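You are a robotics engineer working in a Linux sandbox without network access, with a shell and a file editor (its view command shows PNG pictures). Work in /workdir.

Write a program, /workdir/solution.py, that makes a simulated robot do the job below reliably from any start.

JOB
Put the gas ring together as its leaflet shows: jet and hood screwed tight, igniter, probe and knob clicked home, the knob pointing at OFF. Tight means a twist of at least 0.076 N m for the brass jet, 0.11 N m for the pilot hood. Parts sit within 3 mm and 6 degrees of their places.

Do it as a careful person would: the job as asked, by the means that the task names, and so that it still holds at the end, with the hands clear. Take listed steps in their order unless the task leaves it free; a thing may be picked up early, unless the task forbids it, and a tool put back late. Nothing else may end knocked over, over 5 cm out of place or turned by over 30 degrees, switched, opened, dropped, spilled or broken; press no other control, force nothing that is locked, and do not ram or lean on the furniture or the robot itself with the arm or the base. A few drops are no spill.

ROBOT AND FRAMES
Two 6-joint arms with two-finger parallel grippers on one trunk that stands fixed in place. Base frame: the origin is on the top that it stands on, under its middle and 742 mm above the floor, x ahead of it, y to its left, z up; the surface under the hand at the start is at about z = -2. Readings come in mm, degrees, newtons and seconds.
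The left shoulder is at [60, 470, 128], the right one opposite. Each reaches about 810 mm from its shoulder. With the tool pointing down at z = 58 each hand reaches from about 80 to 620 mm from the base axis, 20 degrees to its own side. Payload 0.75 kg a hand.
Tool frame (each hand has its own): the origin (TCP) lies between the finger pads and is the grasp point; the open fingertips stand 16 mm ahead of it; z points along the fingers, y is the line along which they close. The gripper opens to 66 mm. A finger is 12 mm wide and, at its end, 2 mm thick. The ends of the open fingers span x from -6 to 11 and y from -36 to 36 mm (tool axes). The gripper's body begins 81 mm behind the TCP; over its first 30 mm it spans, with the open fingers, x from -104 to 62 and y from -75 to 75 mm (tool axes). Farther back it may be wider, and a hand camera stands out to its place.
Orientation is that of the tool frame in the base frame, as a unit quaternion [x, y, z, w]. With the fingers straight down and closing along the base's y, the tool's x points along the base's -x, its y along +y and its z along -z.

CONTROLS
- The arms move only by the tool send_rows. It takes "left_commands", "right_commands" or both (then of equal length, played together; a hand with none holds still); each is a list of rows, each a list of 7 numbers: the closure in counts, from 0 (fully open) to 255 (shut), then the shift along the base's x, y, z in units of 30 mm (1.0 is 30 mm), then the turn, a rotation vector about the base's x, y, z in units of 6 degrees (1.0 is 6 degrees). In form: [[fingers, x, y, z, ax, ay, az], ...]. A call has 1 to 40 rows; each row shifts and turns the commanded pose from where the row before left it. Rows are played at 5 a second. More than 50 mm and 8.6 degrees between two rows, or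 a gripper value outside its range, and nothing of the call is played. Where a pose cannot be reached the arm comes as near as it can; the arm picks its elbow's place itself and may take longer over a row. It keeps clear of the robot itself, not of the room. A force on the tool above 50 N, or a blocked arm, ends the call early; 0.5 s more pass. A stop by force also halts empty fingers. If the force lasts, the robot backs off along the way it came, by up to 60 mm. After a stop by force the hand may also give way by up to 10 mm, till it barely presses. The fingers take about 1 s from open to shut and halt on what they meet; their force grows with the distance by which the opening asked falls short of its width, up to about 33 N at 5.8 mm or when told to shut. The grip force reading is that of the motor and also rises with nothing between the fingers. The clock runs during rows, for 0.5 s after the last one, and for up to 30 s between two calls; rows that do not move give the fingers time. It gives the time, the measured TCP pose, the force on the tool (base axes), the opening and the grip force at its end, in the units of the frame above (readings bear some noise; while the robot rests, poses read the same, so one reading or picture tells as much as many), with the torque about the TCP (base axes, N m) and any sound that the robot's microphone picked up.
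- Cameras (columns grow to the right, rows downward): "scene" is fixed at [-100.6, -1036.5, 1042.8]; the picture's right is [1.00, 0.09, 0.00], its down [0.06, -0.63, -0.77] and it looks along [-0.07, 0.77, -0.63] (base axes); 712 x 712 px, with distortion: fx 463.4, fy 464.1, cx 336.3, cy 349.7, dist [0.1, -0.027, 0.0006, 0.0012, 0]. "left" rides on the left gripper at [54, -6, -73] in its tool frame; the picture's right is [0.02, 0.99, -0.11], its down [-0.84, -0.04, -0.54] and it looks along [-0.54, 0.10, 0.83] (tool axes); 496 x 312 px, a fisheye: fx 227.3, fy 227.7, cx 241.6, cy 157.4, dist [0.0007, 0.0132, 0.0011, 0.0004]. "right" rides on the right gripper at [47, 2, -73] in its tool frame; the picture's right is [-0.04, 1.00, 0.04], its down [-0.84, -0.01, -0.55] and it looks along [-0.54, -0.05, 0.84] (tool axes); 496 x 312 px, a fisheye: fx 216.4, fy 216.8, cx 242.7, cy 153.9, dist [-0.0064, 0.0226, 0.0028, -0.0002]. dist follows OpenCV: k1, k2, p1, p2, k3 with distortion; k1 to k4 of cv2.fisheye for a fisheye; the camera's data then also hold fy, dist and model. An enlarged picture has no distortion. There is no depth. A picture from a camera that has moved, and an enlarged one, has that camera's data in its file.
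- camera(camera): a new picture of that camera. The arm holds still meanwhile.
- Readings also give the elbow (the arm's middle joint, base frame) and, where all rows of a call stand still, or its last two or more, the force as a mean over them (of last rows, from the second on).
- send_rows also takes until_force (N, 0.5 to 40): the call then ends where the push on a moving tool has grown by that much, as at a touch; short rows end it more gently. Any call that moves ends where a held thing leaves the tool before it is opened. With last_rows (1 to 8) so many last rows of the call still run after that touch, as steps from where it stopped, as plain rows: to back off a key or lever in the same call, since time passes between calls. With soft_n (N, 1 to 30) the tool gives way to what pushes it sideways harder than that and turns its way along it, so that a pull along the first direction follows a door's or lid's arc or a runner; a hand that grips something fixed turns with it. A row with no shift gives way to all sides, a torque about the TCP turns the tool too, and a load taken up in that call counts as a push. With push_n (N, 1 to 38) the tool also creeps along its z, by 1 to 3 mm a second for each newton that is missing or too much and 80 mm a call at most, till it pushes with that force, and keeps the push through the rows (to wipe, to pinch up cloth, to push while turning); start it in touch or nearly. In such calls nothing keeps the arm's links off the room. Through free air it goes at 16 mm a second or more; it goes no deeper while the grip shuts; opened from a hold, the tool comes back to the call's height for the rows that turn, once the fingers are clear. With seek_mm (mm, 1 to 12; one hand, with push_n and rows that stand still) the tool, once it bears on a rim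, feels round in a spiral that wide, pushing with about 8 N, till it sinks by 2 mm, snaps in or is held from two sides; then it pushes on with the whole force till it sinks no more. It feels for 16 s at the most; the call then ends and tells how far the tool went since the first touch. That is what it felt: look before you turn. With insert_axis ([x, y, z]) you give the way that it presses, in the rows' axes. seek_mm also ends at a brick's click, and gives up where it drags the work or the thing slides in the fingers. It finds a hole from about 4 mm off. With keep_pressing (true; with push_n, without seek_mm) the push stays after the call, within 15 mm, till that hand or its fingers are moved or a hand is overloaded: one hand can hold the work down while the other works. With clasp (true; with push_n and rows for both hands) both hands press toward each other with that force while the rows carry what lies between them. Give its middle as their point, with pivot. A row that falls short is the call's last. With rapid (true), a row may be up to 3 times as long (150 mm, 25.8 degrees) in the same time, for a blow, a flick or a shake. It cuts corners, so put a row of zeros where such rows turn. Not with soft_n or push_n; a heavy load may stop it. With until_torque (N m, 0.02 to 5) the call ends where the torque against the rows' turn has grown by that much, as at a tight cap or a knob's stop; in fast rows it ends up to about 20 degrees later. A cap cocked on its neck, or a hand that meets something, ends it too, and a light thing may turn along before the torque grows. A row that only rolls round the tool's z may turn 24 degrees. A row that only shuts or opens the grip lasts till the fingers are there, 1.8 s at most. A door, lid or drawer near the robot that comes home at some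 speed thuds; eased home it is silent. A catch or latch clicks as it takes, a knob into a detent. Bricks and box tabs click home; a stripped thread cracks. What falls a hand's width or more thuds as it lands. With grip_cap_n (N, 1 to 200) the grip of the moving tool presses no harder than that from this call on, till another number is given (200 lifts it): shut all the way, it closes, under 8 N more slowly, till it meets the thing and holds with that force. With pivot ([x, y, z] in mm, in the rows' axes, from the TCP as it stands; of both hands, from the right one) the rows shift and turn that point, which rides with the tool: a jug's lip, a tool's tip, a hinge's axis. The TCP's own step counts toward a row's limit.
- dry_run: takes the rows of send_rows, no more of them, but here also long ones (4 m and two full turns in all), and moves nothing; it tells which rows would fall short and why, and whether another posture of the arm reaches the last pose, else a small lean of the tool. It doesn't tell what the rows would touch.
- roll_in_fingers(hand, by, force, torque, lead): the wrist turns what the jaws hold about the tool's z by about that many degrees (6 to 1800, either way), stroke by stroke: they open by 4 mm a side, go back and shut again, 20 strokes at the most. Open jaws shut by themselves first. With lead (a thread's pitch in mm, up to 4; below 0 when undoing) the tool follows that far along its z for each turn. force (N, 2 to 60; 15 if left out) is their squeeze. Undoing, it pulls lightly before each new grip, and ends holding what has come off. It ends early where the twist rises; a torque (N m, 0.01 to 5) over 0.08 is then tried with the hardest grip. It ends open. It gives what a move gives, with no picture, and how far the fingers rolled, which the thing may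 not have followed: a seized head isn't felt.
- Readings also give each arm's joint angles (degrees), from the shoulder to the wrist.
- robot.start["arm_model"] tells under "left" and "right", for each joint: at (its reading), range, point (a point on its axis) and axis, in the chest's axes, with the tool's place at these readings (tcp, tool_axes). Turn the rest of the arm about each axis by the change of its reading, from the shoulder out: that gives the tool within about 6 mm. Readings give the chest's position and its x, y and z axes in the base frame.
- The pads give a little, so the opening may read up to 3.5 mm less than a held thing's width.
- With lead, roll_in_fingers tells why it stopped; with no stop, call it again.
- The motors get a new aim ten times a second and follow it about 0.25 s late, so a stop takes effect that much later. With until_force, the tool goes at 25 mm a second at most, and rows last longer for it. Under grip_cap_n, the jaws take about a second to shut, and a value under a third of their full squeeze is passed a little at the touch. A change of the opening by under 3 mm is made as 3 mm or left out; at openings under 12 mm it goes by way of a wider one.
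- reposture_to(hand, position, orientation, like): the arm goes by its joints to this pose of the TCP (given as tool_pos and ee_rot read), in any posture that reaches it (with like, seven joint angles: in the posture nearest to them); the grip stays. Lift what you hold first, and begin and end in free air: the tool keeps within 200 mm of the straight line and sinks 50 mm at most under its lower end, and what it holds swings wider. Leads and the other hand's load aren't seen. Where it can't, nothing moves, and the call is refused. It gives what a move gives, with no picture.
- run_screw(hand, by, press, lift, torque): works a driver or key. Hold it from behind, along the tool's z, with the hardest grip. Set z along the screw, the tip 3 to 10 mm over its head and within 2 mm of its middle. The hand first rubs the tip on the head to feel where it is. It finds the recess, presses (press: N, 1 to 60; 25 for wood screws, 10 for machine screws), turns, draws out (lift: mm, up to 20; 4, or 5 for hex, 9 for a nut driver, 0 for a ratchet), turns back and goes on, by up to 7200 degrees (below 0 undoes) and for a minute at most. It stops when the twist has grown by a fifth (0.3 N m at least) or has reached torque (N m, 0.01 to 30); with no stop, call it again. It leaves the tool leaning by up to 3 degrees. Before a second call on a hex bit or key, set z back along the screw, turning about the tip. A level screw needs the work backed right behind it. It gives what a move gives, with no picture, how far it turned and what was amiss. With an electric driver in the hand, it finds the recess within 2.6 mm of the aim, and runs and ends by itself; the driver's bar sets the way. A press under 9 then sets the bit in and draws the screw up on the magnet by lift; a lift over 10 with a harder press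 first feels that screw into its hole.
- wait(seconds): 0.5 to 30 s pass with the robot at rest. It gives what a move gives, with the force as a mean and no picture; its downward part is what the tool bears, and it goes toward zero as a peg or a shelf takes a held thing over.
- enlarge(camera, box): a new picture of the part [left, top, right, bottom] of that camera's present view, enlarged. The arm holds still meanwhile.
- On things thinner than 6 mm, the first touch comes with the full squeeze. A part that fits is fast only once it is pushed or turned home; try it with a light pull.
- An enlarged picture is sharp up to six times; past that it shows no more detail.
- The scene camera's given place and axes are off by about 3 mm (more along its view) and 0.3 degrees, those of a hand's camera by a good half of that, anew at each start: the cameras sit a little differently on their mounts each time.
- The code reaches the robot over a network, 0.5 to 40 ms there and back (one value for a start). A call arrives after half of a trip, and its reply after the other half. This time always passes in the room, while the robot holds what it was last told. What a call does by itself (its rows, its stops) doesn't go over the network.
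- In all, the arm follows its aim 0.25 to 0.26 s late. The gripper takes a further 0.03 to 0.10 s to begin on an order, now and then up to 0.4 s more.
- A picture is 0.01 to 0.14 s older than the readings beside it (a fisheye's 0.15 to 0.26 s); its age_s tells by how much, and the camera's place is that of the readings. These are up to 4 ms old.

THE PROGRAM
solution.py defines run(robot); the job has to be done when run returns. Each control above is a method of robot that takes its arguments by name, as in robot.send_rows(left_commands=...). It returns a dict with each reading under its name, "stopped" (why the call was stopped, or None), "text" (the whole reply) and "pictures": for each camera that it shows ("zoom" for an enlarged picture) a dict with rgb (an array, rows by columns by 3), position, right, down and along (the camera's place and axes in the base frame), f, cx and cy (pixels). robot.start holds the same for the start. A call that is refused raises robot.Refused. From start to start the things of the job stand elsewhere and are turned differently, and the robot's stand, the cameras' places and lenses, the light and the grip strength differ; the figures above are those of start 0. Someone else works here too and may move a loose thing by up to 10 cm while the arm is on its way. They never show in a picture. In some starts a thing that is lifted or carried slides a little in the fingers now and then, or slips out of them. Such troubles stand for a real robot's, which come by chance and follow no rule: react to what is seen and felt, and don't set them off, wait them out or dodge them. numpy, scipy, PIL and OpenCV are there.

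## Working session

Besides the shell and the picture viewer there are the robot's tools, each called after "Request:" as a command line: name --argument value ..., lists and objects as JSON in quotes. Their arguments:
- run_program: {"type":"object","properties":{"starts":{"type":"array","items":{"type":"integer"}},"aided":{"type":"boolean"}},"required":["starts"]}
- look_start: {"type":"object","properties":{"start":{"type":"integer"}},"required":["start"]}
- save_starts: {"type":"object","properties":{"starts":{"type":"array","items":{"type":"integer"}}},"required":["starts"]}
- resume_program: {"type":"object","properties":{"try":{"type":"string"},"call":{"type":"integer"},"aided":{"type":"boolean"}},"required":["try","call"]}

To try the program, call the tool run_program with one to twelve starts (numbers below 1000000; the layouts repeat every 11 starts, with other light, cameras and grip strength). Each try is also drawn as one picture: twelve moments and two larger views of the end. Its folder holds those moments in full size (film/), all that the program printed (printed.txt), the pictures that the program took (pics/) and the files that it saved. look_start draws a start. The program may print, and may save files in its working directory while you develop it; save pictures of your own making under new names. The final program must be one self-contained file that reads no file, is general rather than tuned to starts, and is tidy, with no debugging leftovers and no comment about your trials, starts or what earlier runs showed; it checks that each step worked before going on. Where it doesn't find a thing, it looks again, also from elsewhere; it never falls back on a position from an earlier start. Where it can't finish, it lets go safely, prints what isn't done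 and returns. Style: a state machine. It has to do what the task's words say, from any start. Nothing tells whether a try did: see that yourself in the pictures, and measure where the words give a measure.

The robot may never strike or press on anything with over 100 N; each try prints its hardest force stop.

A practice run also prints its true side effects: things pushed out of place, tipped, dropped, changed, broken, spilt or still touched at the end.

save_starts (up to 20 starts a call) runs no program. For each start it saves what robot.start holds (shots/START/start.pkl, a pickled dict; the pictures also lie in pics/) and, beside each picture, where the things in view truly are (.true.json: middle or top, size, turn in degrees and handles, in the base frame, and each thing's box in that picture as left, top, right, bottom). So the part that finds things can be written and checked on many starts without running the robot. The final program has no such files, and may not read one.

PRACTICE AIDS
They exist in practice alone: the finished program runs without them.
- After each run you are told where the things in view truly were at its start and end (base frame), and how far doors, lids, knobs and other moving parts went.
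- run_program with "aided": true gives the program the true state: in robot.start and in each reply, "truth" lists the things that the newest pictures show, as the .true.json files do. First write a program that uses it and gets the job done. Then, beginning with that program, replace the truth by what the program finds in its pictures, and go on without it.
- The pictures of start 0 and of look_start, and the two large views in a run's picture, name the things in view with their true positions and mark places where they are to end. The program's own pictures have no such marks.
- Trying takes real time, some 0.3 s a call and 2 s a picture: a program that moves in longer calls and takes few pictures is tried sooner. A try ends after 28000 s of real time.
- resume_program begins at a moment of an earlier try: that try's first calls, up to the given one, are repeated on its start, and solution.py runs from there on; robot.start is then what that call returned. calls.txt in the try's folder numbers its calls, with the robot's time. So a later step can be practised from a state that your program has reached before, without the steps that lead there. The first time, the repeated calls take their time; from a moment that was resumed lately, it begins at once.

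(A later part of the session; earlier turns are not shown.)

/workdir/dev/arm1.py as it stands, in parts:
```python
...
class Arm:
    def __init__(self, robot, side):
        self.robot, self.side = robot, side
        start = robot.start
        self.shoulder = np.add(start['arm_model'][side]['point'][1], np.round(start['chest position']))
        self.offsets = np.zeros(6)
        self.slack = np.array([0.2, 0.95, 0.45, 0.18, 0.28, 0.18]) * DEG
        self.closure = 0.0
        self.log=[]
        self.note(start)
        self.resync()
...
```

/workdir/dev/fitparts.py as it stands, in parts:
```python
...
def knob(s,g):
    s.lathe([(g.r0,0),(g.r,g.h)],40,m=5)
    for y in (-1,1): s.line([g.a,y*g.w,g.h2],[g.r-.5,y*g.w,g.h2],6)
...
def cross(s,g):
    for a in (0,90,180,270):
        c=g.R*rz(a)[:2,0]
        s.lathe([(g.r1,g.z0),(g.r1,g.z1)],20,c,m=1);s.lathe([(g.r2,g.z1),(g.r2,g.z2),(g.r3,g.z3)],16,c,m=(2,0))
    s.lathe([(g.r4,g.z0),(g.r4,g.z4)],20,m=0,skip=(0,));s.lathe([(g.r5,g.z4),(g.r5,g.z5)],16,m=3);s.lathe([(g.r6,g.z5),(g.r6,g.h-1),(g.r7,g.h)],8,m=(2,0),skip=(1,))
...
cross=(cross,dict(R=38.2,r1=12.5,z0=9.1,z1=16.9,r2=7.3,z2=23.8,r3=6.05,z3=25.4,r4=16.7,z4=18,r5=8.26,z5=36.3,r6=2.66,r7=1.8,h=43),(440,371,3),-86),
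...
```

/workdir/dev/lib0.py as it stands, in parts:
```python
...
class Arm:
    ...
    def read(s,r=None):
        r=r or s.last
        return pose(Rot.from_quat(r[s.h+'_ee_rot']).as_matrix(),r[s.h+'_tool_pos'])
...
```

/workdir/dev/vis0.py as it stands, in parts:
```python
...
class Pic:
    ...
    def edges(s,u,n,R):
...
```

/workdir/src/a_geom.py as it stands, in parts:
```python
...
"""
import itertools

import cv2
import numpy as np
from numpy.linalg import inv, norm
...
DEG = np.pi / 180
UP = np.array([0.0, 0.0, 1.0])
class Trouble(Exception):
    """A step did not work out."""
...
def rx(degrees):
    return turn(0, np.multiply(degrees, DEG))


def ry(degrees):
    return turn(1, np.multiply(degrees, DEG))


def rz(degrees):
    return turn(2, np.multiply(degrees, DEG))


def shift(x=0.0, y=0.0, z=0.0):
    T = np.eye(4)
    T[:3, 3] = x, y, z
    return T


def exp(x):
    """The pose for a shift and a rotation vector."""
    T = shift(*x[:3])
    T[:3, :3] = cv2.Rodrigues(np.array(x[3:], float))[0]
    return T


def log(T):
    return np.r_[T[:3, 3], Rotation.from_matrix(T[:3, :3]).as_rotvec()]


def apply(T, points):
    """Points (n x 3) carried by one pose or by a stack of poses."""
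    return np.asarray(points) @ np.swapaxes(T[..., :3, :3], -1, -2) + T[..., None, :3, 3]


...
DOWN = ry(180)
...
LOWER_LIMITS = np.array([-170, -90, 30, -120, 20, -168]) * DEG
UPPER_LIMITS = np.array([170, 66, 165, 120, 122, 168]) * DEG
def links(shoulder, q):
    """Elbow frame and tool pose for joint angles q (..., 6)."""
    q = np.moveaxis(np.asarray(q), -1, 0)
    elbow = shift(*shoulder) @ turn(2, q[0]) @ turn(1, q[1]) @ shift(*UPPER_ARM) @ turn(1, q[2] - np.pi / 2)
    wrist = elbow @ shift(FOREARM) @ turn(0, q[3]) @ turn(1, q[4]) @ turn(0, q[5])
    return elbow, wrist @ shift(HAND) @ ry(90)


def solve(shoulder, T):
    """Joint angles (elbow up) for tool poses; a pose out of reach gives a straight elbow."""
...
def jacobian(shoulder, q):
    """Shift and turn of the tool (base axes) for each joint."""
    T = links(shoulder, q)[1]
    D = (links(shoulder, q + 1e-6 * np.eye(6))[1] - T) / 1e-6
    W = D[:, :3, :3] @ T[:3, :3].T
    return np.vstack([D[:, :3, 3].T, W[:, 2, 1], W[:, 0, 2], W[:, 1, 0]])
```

View /workdir/pics/m.png

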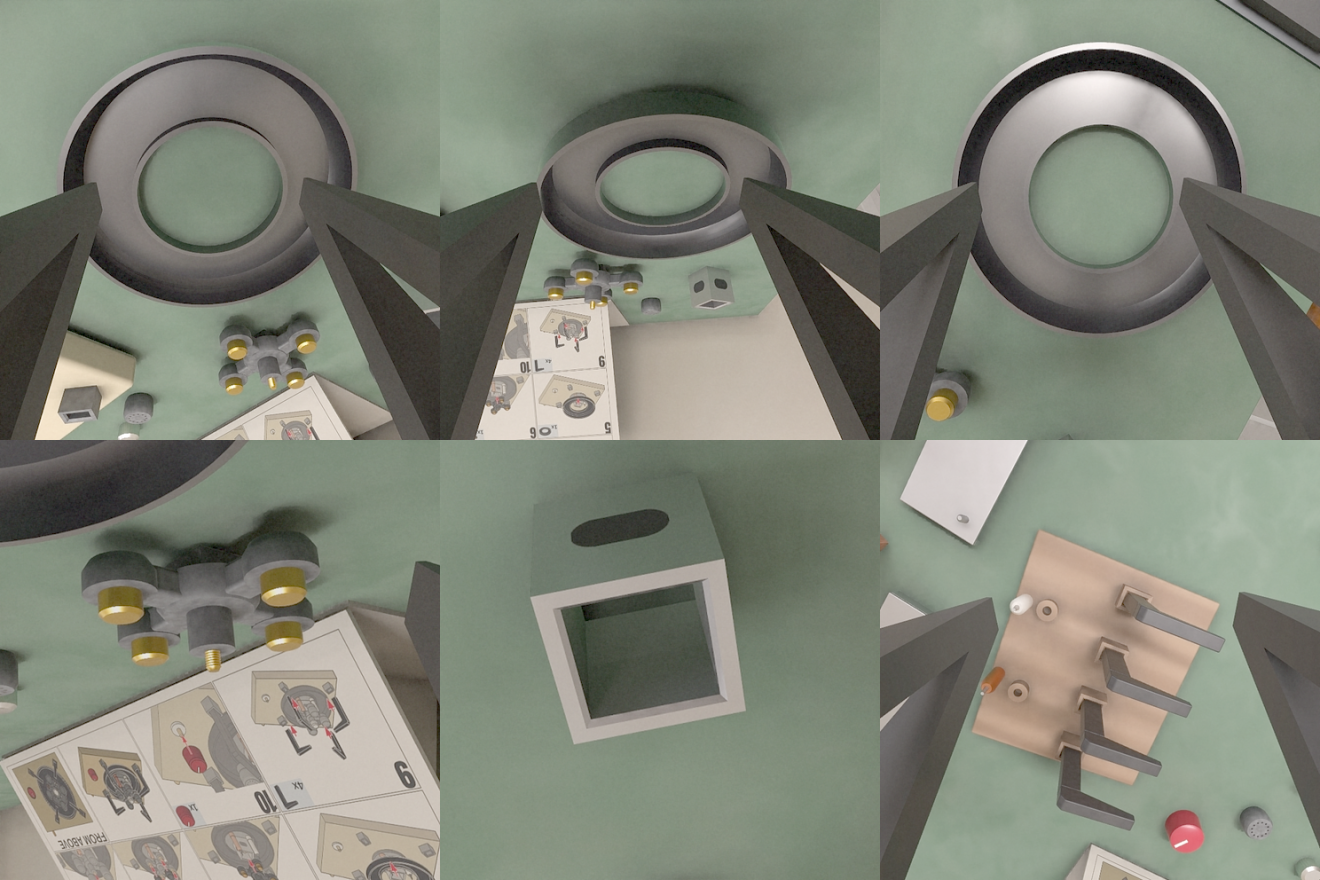

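```bash
cd /workdir && cat > src/b_models.py <<'EOF'
# ------------------------------------------------------------------ shapes

def circle(radius, z, n, centre=(0, 0)):
    a = np.arange(n) * 2 * np.pi / n
    return np.c_[centre[0] + radius * np.cos(a), centre[1] + radius * np.sin(a), z + 0 * a]


def rectangle(a, b, z):
    return np.array([[a, b, z], [-a, b, z], [-a, -b, z], [a, -b, z]], float)


def box(xs, ys, zs):
    return np.array(list(itertools.product(xs, ys, zs)), float)


class Shape:
    """A rigid thing: samples of its edges and round outlines, and its convex solids."""

    def __init__(self, *hulls):
        self.edges = np.zeros((0, 6))  # point, direction
        self.limbs = np.zeros((0, 9))  # centre, axis, radius, taper, side
        self.hulls = list(hulls)

    def line(self, a, b, n):
        step = np.subtract(b, a)
        t = (np.arange(n)[:, None] + 0.7) / (n + 0.4)
        self.edges = np.vstack([self.edges, np.c_[a + t * step, 0 * t + step / norm(step)]])

    def loop(self, corners, n):
        for a, b in zip(corners, np.roll(corners, -1, 0)):
            self.line(a, b, n)

    def ring(self, radius, z, n, centre=(0, 0)):
        self.edges = np.vstack([self.edges, np.c_[circle(radius, z, n, centre), np.cross(UP, circle(1, 0, n))]])

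    def rod(self, a, b, r0, r1, n):
        step = np.subtract(b, a)
        for t, side in itertools.product((np.arange(n) + 0.5) / max(n, 1), (-1, 1)):
            limb = [*(a + t * step), *(step / norm(step)), r0 + t * (r1 - r0), (r1 - r0) / norm(step), side]
            self.limbs = np.vstack([self.limbs, limb])

    def lathe(self, profile, n, centre=(0, 0)):
        for radius, z in profile:
            self.ring(radius, z, n, centre)
        for (r0, z0), (r1, z1) in zip(profile, profile[1:]):
            self.rod((*centre, z0), (*centre, z1), r0, r1, int((z1 - z0) / 2.6))
        self.hulls.append(np.vstack([circle(radius, z, 20, centre) for radius, z in profile]))

    def prism(self, low, high, n, m):
        self.loop(low, n)
        self.loop(high, n)
        for a, b in zip(low, high):
            self.line(a, b, m)
        self.hulls.append(np.vstack([low, high]))

    def join(self, other, T):
        """Add another shape, carried (and perhaps scaled) by T."""
        scale = norm(T[:3, 0])
        R = T[:3, :3].T / scale
        e, m = other.edges, other.limbs
        self.edges = np.vstack([self.edges, np.c_[apply(T, e[:, :3]), e[:, 3:] @ R]])
        self.limbs = np.vstack([self.limbs, np.c_[apply(T, m[:, :3]), m[:, 3:6] @ R, m[:, 6] * scale, m[:, 7:]]])
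        self.hulls += [apply(T, hull) for hull in other.hulls]
        return self

    def scaled(self, scale):
        return Shape().join(self, np.diag([scale, scale, scale, 1]))

    @cached_property
    def planes(self):
        return [np.unique(np.round(ConvexHull(hull).equations, 5), axis=0) for hull in self.hulls]

    @cached_property
    def corners(self):
        return np.vstack(self.hulls)

    @cached_property
    def middle(self):
        return (self.corners.min(0) + self.corners.max(0)) / 2

    @cached_property
    def radius(self):
        return norm(self.corners - self.middle, axis=1).max()

    def skin(self, spacing):
        """Points on the surface, about that far apart."""
        points = [self.corners]
        for hull in self.hulls:
            for triangle in hull[ConvexHull(hull).simplices]:
                n = int(2 * np.ptp(triangle, axis=0).max() / spacing) + 1
                points.append(np.array([(i, j, n - i - j) for i in range(n + 1) for j in range(n + 1 - i)]) @ triangle / n)
        points = np.vstack(points)
        return points[np.unique(np.round(points / spacing), axis=0, return_index=True)[1]]

    def outline(self, eye):
        """Points and directions of all edges as seen from the eye, and which of them exist."""
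        centre, axis, radius, taper, side = np.split(self.limbs, [3, 6, 7, 8], axis=1)
        height = ((eye - centre) * axis).sum(1, keepdims=True)
        out = eye - centre - height * axis
        distance = norm(out, axis=1, keepdims=True) + 1e-9
        c = np.clip((radius + taper * height) / distance, -1, 1)
        normal = (c * out + side * np.sqrt(1 - c * c) * np.cross(axis, out)) / distance
        return (np.vstack([self.edges[:, :3], centre + radius * normal]),
                np.vstack([self.edges[:, 3:], axis + taper * normal]),
                np.r_[np.ones(len(self.edges), bool), abs(c[:, 0]) < 0.9])

    def hides(self, eye, points, grow):
        hidden = np.zeros(len(points), bool)
        for planes in self.planes:
            slope = (points - eye) @ planes[:, :3].T + 1e-9
            t = (grow - planes[:, :3] @ eye - planes[:, 3]) / slope
            hidden |= np.where(slope < 0, t, 0).max(1, initial=0) < np.where(slope > 0, t, 1).min(1, initial=1)
        return hidden


# The gas ring at its nominal size.  Each thing's origin is the middle of its
# foot; the body's is on the burner's axis, with x toward the knob.
DECK = 32.0
BUSH = 21.97
SPINDLE = (128.07, -18.71)
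PEG = 38.45
SOCKETS = [rz(a) @ shift(100, 0, DECK) for a in (45, 135, 225, 315)]


def body_shape():
    s = Shape()
    s.lathe([(40.25, 0), (40.25, 3.6), (38.37, 5.7)], 48)
    s.prism(rectangle(11.96, 11.96, 5.7), rectangle(11.96, 11.96, 13.13), 6, 1)
    s.loop(rectangle(10.82, 10.82, 14.78), 6)
    s.hulls.append(np.vstack([rectangle(11.96, 11.96, 13.13), rectangle(10.82, 10.82, 14.78)]))
    s.lathe([(3.58, 14.78), (3.58, 21.5), (2.6, 22.27)], 8)
    for x in (-BUSH, BUSH):
        s.lathe([(6.71, 5.7), (6.71, 14.96)], 20, (x, -BUSH))
        s.ring(4.29, 14.96, 10, (x, -BUSH))
    for socket in shift(z=-DECK) @ SOCKETS:
        s.prism(apply(socket, rectangle(11.65, 8.85, 0)), apply(socket, rectangle(11.65, 8.85, 16.75)), 7, 5)
    s.lathe([(13.03, 0), (13.03, 3.64)], 32, SPINDLE)
    s.lathe([(3.68, 3.64), (3.68, 14.5), (2.58, 15.55)], 8, SPINDLE)
    for x in (-1.43, 1.43):
        s.line((SPINDLE[0] + x, 0.46, 0), (SPINDLE[0] + x, 21.84, 0), 8)
    rim = rectangle(126.15, 93.4, -4.5) + (32.65, 0, 0)
    for a, b in zip(rim, np.roll(rim, -1, 0)):
        s.rod(a, b, 4.5, 4.5, 14)
    s.hulls.append(np.vstack([rim + 4.49 * UP, box((-98, 163.3), (-97.9, 97.9), (-4.5, -DECK))]))
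    return Shape().join(s, shift(z=DECK))


def turned_shape(*profile):
    s = Shape()
    s.lathe(profile, 32)
    return s


def knob_shape():
    s = turned_shape((17.7, 0), (16.28, 19.6))
    for y in (-1.45, 1.45):
        s.line((4, y, 21.85), (15.8, y, 21.85), 10)
    return s


def pin_shape():
    s = Shape()
    s.lathe([(3.0, 0), (3.0, 6.43)], 12)
    s.lathe([(5.8, 6.43), (5.8, 38.1), (3.8, 42.2)], 20)
    s.lathe([(1.88, 42.2), (1.14, 53.5)], 8)
    return s


def collar_shape():
    s = Shape()
    s.prism(rectangle(16.82, 16.82, 0), rectangle(16.82, 16.82, 37.2), 10, 8)
    s.loop(rectangle(13.67, 13.67, 37.2), 8)
    return s


def dish_shape():
    s = Shape()
    for radius, z, n in ((77.43, 22.4, 90), (74.58, 22.4, 90), (43.89, 9.53, 60), (40.96, 9.53, 60)):
        s.ring(radius, z, n)
    wall = box((74.8, 77.4), (0,), (1, 22.3))
    floor = np.array([(41.5, 0, 0), (41.5, 0, 6), (75, 0, 10), (75, 0, 1)])
    for section, a in itertools.product((wall, floor), range(0, 360, 20)):
        s.hulls.append(np.vstack(apply(rz([a, a + 20]), section)))
    return s


def cross_shape():
    s = Shape(box((-12, 12), (-12, 12), (0, 8.9)), box((-PEG, PEG), (-8, 8), (8.9, 16.5)),
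              box((-8, 8), (-PEG, PEG), (8.9, 16.5)))
    for centre in circle(PEG, 0, 4)[:, :2]:
        s.lathe([(12.6, 8.9), (12.6, 16.74)], 20, centre)
        s.lathe([(7.37, 16.74), (7.37, 23.67), (6.09, 25.26)], 16, centre)
    s.lathe([(8.3, 17.2), (8.3, 36.3)], 16)
    s.lathe([(2.7, 36.3), (2.7, 41.6), (1.77, 42.6)], 8)
    return s


def support_shape():
    s = Shape(box((-7.45, 7.45), (-4.54, 4.54), (0, 72.7)))
    for corner in rectangle(7.45, 4.54, 0):
        s.line(corner + 2 * UP, corner + 72.7 * UP, 18)
    side = np.array([(7.45, 0, 72.7), (7.45, 0, 83.5), (3.95, 0, 87), (-48.7, 0, 87), (-48.7, 0, 81.1), (-7.45, 0, 72.7)])
    faces = [side + (0, y, 0) for y in (-4.54, 4.54)]
    for k, n in enumerate((3, 1, 12, 2, 10)):
        for face in faces:
            s.line(face[k], face[k + 1], n)
        s.line(faces[0][k], faces[1][k], 3 if k else 0)
    s.hulls.append(np.vstack(faces))
    return s


FINGER = np.vstack([box((-6, 11), (0, 2.5), (16,)), box((-11, 15), (0, 10), (0,)),
                    box((-27, 30), (0, 29), (-45,)), box((-20, 20), (0, 32), (-69,))])
PALM = Shape(box((-18, 20), (-78, 78), (-69, -95)), box((-118, -35), (-26, 26), (-92, -137)),
             box((-36, 30), (-30, 30), (-95, -230)), box((20, 70), (-22, 22), (-60, -100)))


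def finger_shape(opening):
    return Shape(*[(FINGER + (0, opening / 2, 0)) * (1, side, 1) for side in (-1, 1)])


@cache
def hand_skin(opening):
    return np.vstack([finger_shape(opening).skin(5), PALM.skin(11)])


# ---------------------------------------------------------- kinds of parts

PAD = np.array([0.0, 0.0, 10.0])  # where the fingertips hold a part (tool frame)
TILTS = range(-50, 51, 10)


def pinch(point, heading, tilt):
    """The tool's pose on a part; a tilt above 0 lifts the camera's side."""
    return shift(*point) @ rz(heading) @ ry(tilt) @ DOWN @ shift(*-PAD)


def tip_drop(tilt):
    """How high the pads must be for the fingertips to clear the surface."""
    return 2 + np.max(apply(ry(-tilt), FINGER[:4] - PAD)[:, 2])


def round_grasps(width, height, least=0.0, headings=(0,)):
    """Grasps across a low round part, from above and from below: (pose, width, cost)."""
    grasps = []
    for heading, tilt in itertools.product(headings, TILTS):
        z = max(least, tip_drop(tilt))
        grasps.append((pinch((0, 0, z), heading, tilt), width, 0))
        grasps.append((pinch((0, 0, height - z), heading, tilt + 180), width, 1))
    return grasps


def pin_grasps():
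    return [(pinch((0, 0, z), 0, tilt), 11.6, cost) for tilt in TILTS for z, cost in ((21, 0), (30, 0.5))]


def support_grasps():
    grasps = []
    for heading, tilt in itertools.product((0, 180), TILTS):
        grasps.append((pinch((-1, 0, 70), heading, tilt), 9.1, 0))
        if abs(tilt) > 35:
            grasps.append((pinch((0, 0, 50), heading + 90, tilt), 14.9, 3))
    return grasps


class Kind:
    """A sort of part.

    folds: its symmetry about z.  opening: of the jaws on the way to it.
    depth: how far it slides on after the first touch.  hover: the height over
    its seat from which it is let down.  rests: the ways it can lie on a table.
    """

    def __init__(self, name, scale, shape, folds, grasps, opening, depth, hover, rests):
        self.name, self.shape, self.opening = name, shape.scaled(scale), opening
        self.depth, self.hover = depth * scale, hover * scale
        self.turns = rz(np.arange(folds) * 360 / folds)
        self.grasps, self.widths, self.costs = (np.array(column, float) for column in zip(*grasps))
        self.grasps[:, :3, 3] += (scale - 1) * apply(self.grasps, [PAD])[:, 0]
        self.widths *= scale
        self.rests = [shift(z=-apply(R, self.shape.corners)[:, 2].min()) @ R for R in rx(rests)]
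        self.skin = self.shape.skin(6)


def make_kinds(scale):
    any_way = (0, 90, 180)
    rows = [
        ("jet", turned_shape((8.8, 0), (8.8, 12.7), (6.14, 15.1)), 24, round_grasps(17.6, 15.1), 36, 7.5, 22, any_way),
        ("igniter", pin_shape(), 24, pin_grasps(), 32, 6.4, 22, (0, 90)),
        ("probe", pin_shape(), 24, pin_grasps(), 32, 6.4, 22, (0, 90)),
        ("collar", collar_shape(), 4, round_grasps(33.6, 37.2, 30), 52, 9.1, 66, any_way),
        ("dish", dish_shape(), 24, [(pinch((0, y, 19.5), 0, t), 2.9, 0) for y in (-76, 76) for t in (-10, 0, 10)],
         18, 5.7, 76, (0,)),
        ("cross", cross_shape(), 4, [(pinch((0, 0, 26 + abs(t) / 12), 45, t), 16.6, 0) for t in TILTS], 32, 8.9, 36, (0,)),
        ("head", turned_shape((14.1, 0), (14.1, 14.64), (12.23, 17.8)), 24, round_grasps(28.2, 17.8, 9), 44, 8.5, 23, any_way),
        ("hood", turned_shape((11.05, 0), (11.05, 11.15), (8.42, 13.8)), 24, round_grasps(22.1, 13.8), 38, 6.3, 21, any_way),
        ("support", support_shape(), 1, support_grasps(), 28, 16.7, 31, (0, 90, -90)),
        ("knob", knob_shape(), 1, round_grasps(34.5, 21, 11, range(0, 360, 15)), 52, 11.9, 26, any_way),
    ]
    return {name: Kind(name, scale, *row) for name, *row in rows}
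EOF
cat > src/c_vision.py <<'EOF'
# ------------------------------------------------------------------ vision

Fit = namedtuple("Fit", "pose score information")


def spread(pose, frame, shifts, degrees):
    """Covariance, in a thing's own axes, of errors given in the axes of a frame."""
    A = np.kron(np.eye(2), pose[:3, :3].T @ frame[:3, :3]) * np.r_[shifts, np.multiply(degrees, DEG)]
    return A @ A.T


class Picture:
    """An enlarged (pinhole) picture of a hand camera."""

    def __init__(self, data, arm):
        self.arm, self.q = arm, solve(arm.shoulder, camera_pose(data) @ inv(arm.given_mount))
        self.f, self.centre = data["f"], np.array([data["cx"], data["cy"]])
        self.rgb = data["rgb"]
        self.smooth = cv2.GaussianBlur(self.rgb.astype(np.float32) + 25, (0, 0), 0.8)
        self.fingers = finger_shape(arm.width)
        self.update()

    def update(self):
        """Take the camera's pose from the arm's present calibration."""
        self.tool = self.arm.tool_at(self.q)
        self.camera = self.tool @ self.arm.mount
        self.view = inv(self.camera)

    def project(self, points):
        X = apply(self.view, points)
        return self.f * X[..., :2] / np.maximum(X[..., 2:], 1e-3) + self.centre

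    def shows(self, points, screens=()):
        """Which points lie in the picture and are hidden neither by the fingers nor by a (shape, pose) screen."""
        pixels = self.project(points)
        shown = (pixels > 3).all(1) & (pixels < np.array(self.rgb.shape[1::-1]) - 4).all(1)
        for shape, pose in [(self.fingers, self.tool), *screens]:
            back = inv(pose)
            shown[shown] = ~shape.hides((back @ self.camera)[:3, 3], apply(back, points[shown]), 0.4)
        return shown

    def samples(self, shape, pose, screens=()):
        """The visible edge points of a shape, their pixels and their normals in the picture."""
        eye = (inv(pose) @ self.camera)[:3, 3]
        points, directions, seen = shape.outline(eye)
        pixels = self.project(apply(pose, points))
        tangents = self.project(apply(pose, points + 0.01 * directions)) - pixels
        length = norm(tangents, axis=1)
        seen &= length * norm(points - eye, axis=1) > 0.002 * self.f
        seen[seen] = ~shape.hides(eye, points[seen], -0.08)
        seen[seen] = self.shows(apply(pose, points[seen]), screens)
        return points[seen], pixels[seen], tangents[seen, ::-1] * (-1, 1) / length[seen, None]

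    def edges_near(self, pixels, normals, reach):
        """Offsets and strengths of the picture's edges along each normal."""
        steps = np.arange(-reach - 2, reach + 3)
        colour = 0
        for aside in range(-2, 3):
            at = (pixels + aside * normals[:, ::-1] * (1, -1))[:, None] + steps[:, None] * normals[:, None]
            colour += cv2.remap(self.smooth, at.astype(np.float32), None, cv2.INTER_LINEAR, borderMode=cv2.BORDER_REPLICATE)
        contrast = norm(np.log(colour[:, 3:-1] / colour[:, 1:-3]), axis=2)
        slope = norm(colour[:, 2:] - colour[:, :-2], axis=2)
        a, b, c = slope[:, :-2], slope[:, 1:-1], slope[:, 2:]
        peak = (b > a) & (b >= c) & (contrast > 0.05)
        offsets = steps[2:-2] + np.where(peak, 0.5 * (a - c) / np.minimum(a - 2 * b + c, -1e-9), 0)
        return offsets, peak * contrast ** 2 / (contrast ** 2 + 0.15 ** 2)

    def fit(self, shape, prior, covariance, start=None, screens=(), reach=12):
        """Draw a shape's edges onto the picture's, by soft matches that are narrowed step by step."""
        pose, pull = prior if start is None else start, inv(covariance)
        stages = ((reach, reach / np.array([2, 2, 3, 3, 4])), (6, (2.5, 2, 1.5, 1.5, 1.2)), (3, (1, 0.9, 0.8, 0.8)))
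        for span, sigmas in stages:
            points, pixels, normals = self.samples(shape, pose, screens)
            if len(points) < 8:
                return Fit(prior, 0.0, pull)
            offsets, strength = self.edges_near(pixels, normals, span)
            for sigma in sigmas:
                gaps = offsets - ((self.project(apply(pose, points)) - pixels) * normals).sum(1, keepdims=True)
                match = strength * np.exp(-0.5 * (gaps / sigma) ** 2)
                total = match.sum(1) + 1e-9
                weight = total / (total + 0.15)
                T = self.view @ pose
                X = apply(T, points)
                slope = (np.c_[normals, -(normals * X[:, :2]).sum(1) / X[:, 2]] * self.f / X[:, 2:]) @ T[:3, :3]
                J = np.c_[slope, np.cross(points, slope)] / sigma
                information = J.T @ (J * weight[:, None]) + pull
                push = J.T @ (weight * (match * gaps).sum(1) / total / sigma) - pull @ log(inv(prior) @ pose)
                pose = pose @ exp(np.linalg.solve(information, push))
        return Fit(pose, weight.sum() / (len(weight) + 4), information)

    CELL = 3

    @cached_property
    def edge_maps(self):
        """Coarse maps of edge strength for twelve directions."""
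        gx, gy = (cv2.Sobel(np.log(self.smooth), cv2.CV_32F, i, 1 - i) / 4 for i in (1, 0))
        a, b, power = (gx * gx - gy * gy).sum(2), 2 * (gx * gy).sum(2), (gx * gx + gy * gy).sum(2) + 1e-9
        maps = []
        for k in np.arange(12, dtype=np.float32) * np.pi / 6:
            edge = np.maximum((a * np.cos(k) + b * np.sin(k)) / power, 0) ** 3 * power / (power + 0.12 ** 2)
            edge = cv2.dilate(edge, np.ones((self.CELL, self.CELL)))[::self.CELL, ::self.CELL]
            maps.append(cv2.GaussianBlur(edge, (0, 0), 0.7))
        return np.array(maps)

    def search(self, shape, poses, reach_mm, screens=()):
        """Slide a shape's outlines over the picture; gives (score, pose) for each pose, the best first."""
        r = min(int(reach_mm * self.f / norm((poses[0] - self.camera)[:3, 3]) / self.CELL) + 1, 90)
        maps = np.pad(self.edge_maps, ((0, 0), (r, r + 1), (r, r + 1)))
        found = []
        for pose in poses:
            _, pixels, normals = self.samples(shape, pose, screens)
            votes = np.zeros((2 * r + 1, 2 * r + 1), np.float32)
            directions = np.round(np.arctan2(normals[:, 1], normals[:, 0]) * 12 / np.pi).astype(int) % 12
            for (x, y), k in zip(np.round(pixels / self.CELL).astype(int), directions):
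                votes += maps[k, y:y + 2 * r + 1, x:x + 2 * r + 1]
            step = (np.array(np.unravel_index(votes.argmax(), votes.shape))[::-1] - r) * self.CELL
            depth = apply(self.view @ pose, [shape.middle])[0, 2]
            found.append((votes.max() / (len(pixels) + 10), shift(*self.camera[:3, :2] @ step * depth / self.f) @ pose))
        return sorted(found, key=lambda item: -item[0])


def camera_pose(data):
    T = shift(*data["position"])
    T[:3, :3] = Rotation.from_matrix(np.c_[data["right"], data["down"], data["along"]]).as_matrix()
    return T
EOF
cat > src/d_arm.py <<'EOF'
# -------------------------------------------------------------------- arms

SLACK = np.array([0.2, 0.9, 0.45, 0.18, 0.28, 0.18]) * DEG  # half the joints' friction band
STIFFNESS = np.array([100.0, 205, 200, 30, 100, 6]) * 1000  # N mm per radian


class Arm:
    """One arm with its gripper and camera.

    q holds the joint angles as read, aim those that are commanded.  The true
    angles differ from q by constant offsets, which calibration finds.
    """

    def __init__(self, robot, side):
        self.robot, self.side = robot, side
        start = robot.start
        self.shoulder = np.add(start["arm_model"][side]["point"][1], np.round(start["chest position"]))
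        self.offsets = np.zeros(6)
        self.closure = 0.0
        self.sounds = []
        self.note(start)
        self.aim = self.q
        self.lens = start["pictures"][side]
        self.mount = self.given_mount = inv(self.tool) @ camera_pose(self.lens)

    def note(self, reply):
        T = shift(*reply[self.side + "_tool_pos"])
        T[:3, :3] = Rotation.from_quat(reply[self.side + "_ee_rot"]).as_matrix()
        self.q = solve(self.shoulder, T)
        self.width = reply[self.side + "_width"]
        self.force = np.array(reply[self.side + "_ft_force"])
        self.torque = np.array(reply[self.side + "_ft_torque"])
        self.sounds += [word for word in ("click", "thud", "crack") if word in reply["text"]]

    def tool_at(self, q):
        return links(self.shoulder, q + self.offsets)[1]

    @property
    def tool(self):
        return self.tool_at(self.q)

    def joints(self, T):
        return solve(self.shoulder, T) - self.offsets

    def strain(self, T):
        """A cost of tool poses: infinite out of reach, high near the joints' limits."""
        q = self.joints(T)
        room = np.minimum(q - LOWER_LIMITS, UPPER_LIMITS - q) / DEG
        return np.where(room.min(-1) < 0, np.inf, np.clip(1 - room / 15, 0, 1).sum(-1))

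    def picture(self, point=None, radius=0.0):
        """A picture of the ball of that radius round a point, or the widest one."""
        centre, half = np.zeros(2), 1.0
        if point is not None:
            X = apply(inv(self.tool @ self.mount), [point])[0]
            centre, half = X[:2] / max(X[2], 20), np.clip(radius * norm(X) / max(X[2], 20) ** 2, 0.2, 1.0)
        ends = np.clip(centre, (half - 1.5, -0.72), (1.5 - half, 0.72)) + [(-half, 0), (half, 0)]
        r = norm(ends, axis=1, keepdims=True) + 1e-9
        (left, y0), (right, y1) = ends * np.arctan(r) / r * self.lens["f"] + (self.lens["cx"], self.lens["cy"])
        rows, columns = self.lens["rgb"].shape[:2]
        y = np.clip((y0 + y1) / 2, 8, rows - 8)
        frame = [float(v) for v in (max(left, 0), y - 8, min(right, columns), y + 8)]
        return Picture(self.robot.enlarge(camera=self.side, box=frame)["pictures"]["zoom"], self)

    def play(self, aims, **options):
        """Command these joint angles one after the other."""
        rows = []
        for aim in aims:
            A, B = links(self.shoulder, [self.aim, aim])[1]
            step = np.r_[(B - A)[:3, 3] / 30, log(B @ inv(A))[3:] / (6 * DEG)]
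            n = int(max(norm(step[:3]) / 1.65, norm(step[3:]) / 1.42)) + 1
            rows += [[self.closure, *(step / n).round(5).tolist()]] * n
            self.aim = aim
        for i in range(0, len(rows), 40):
            reply = self.robot.send_rows(**{self.side + "_commands": rows[i:i + 40]}, **options)
            self.note(reply)
            if reply["stopped"]:
                self.aim = self.q
                raise Trouble(f"the {self.side} arm was stopped: {reply['stopped']}")

    def rest(self):
        self.play([self.aim])

    def set_jaws(self, opening):
        self.closure = float(np.clip(255 * (1 - opening / 66), 0, 255))

    def jaws(self, opening):
        self.set_jaws(opening)
        self.rest()

    def follow(self, path):
        """Go through joint angles in free air, leading each joint by its friction."""
        aims, q, lead = [], self.q, np.clip(self.aim - self.q, -SLACK, SLACK)
        for goal in path:
            lead = np.clip(lead + 5 * (goal - q), -SLACK, SLACK)
            aims.append(goal + lead)
            q = goal
        self.play(aims + aims[-1:])
        self.aim = np.clip(self.aim, self.q - SLACK, self.q + SLACK)

    def line(self, start, end, pace):
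        """Joint angles along a straight line between two tool poses."""
        move = log(inv(start) @ end)
        n = int(max(norm(move[:3]) / pace, norm(move[3:]) / (8 * DEG))) + 1
        return self.joints(np.array([start @ exp(move * k / n) for k in range(1, n + 1)]))

    def glide(self, T, pace=15):
        self.follow(self.line(self.tool, T, pace))

    def nudge(self, step, twist, tip):
        """Shift the command, and turn it about the point tip (tool frame)."""
        J = jacobian(self.shoulder, self.q + self.offsets)
        self.play([self.aim + np.linalg.solve(J, np.r_[step - np.cross(twist, self.tool[:3, :3] @ tip), twist])])

    def creep(self, goal, way, tip, pace=(2, 10), gain=0.5, patience=7):
        """Go along the unit vector way to a tool pose in short steps that keep the point tip on its line.

        Ends early when the arm stays behind its steps by patience mm.  Gives the distance that is left.
        """
        behind = 0.0
        error = (goal - self.tool)[:3] @ np.r_[tip, 1]
        while error @ way > 0.6 and behind < patience:
            left = error @ way
            step = min(np.clip(0.35 * left, *pace), max(left, 1.0))
            self.nudge(gain * (error - left * way) + step * way, 0.7 * gain * log(goal @ inv(self.tool))[3:], tip)
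            error = (goal - self.tool)[:3] @ np.r_[tip, 1]
            behind = max(0.0, behind + step - 1.3 * (left - error @ way))
        return error @ way
EOF
python3 - <<'EOF'
import re
p='/workdir/src/a_geom.py';s=open(p).read()
s=s.replace("import itertools\n","import itertools\nfrom collections import namedtuple\nfrom functools import cache, cached_property\n")
open(p,'w').write(s)
EOF
cat > tools/build.py <<'EOF'
import glob,sys
src='\n\n\n'.join(open(f).read().strip('\n') for f in sorted(glob.glob('/workdir/src/[a-z]_*.py')))+'\n'
open('/workdir/dev/main.py','w').write(src)
if 'final' in sys.argv: open('/workdir/solution.py','w').write(src)
compile(src,'main','exec');print(src.count('\n'),'lines')
EOF
python3 tools/build.py && cd dev && python3 -c "
import time
from main import *
t=time.time();K=make_kinds(1.02);print(time.time()-t,[ (k,len(v.skin)) for k,v in K.items()],len(hand_skin(30)),[round(tip_drop(t),1) for t in TILTS])
print((pinch((0,0,0),0,30)@shift(50,0,-73))[:3,3],(pinch((0,0,0),0,30)@shift(11,0,16))[:3,3],(pinch((0,0,0),0,30)@shift(-6,0,16))[:3,3])"
```

```text
674 lines
0.09606528282165527 [('jet', 34), ('igniter', 65), ('probe', 65), ('collar', 218), ('dish', 1375), ('cross', 393), ('head', 82), ('hood', 58), ('support', 184), ('knob', 130)] 1778 [np.float64(10.5), np.float64(10.5), np.float64(10.2), np.float64(9.7), np.float64(9.0), np.float64(8.0), np.float64(9.8), np.float64(11.4), np.float64(12.7), np.float64(13.7), np.float64(14.3)]
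[-1.80127019  0.         96.88010851] [-12.52627944   0.           0.30384758] [ 2.19615242  0.         -8.19615242]
```

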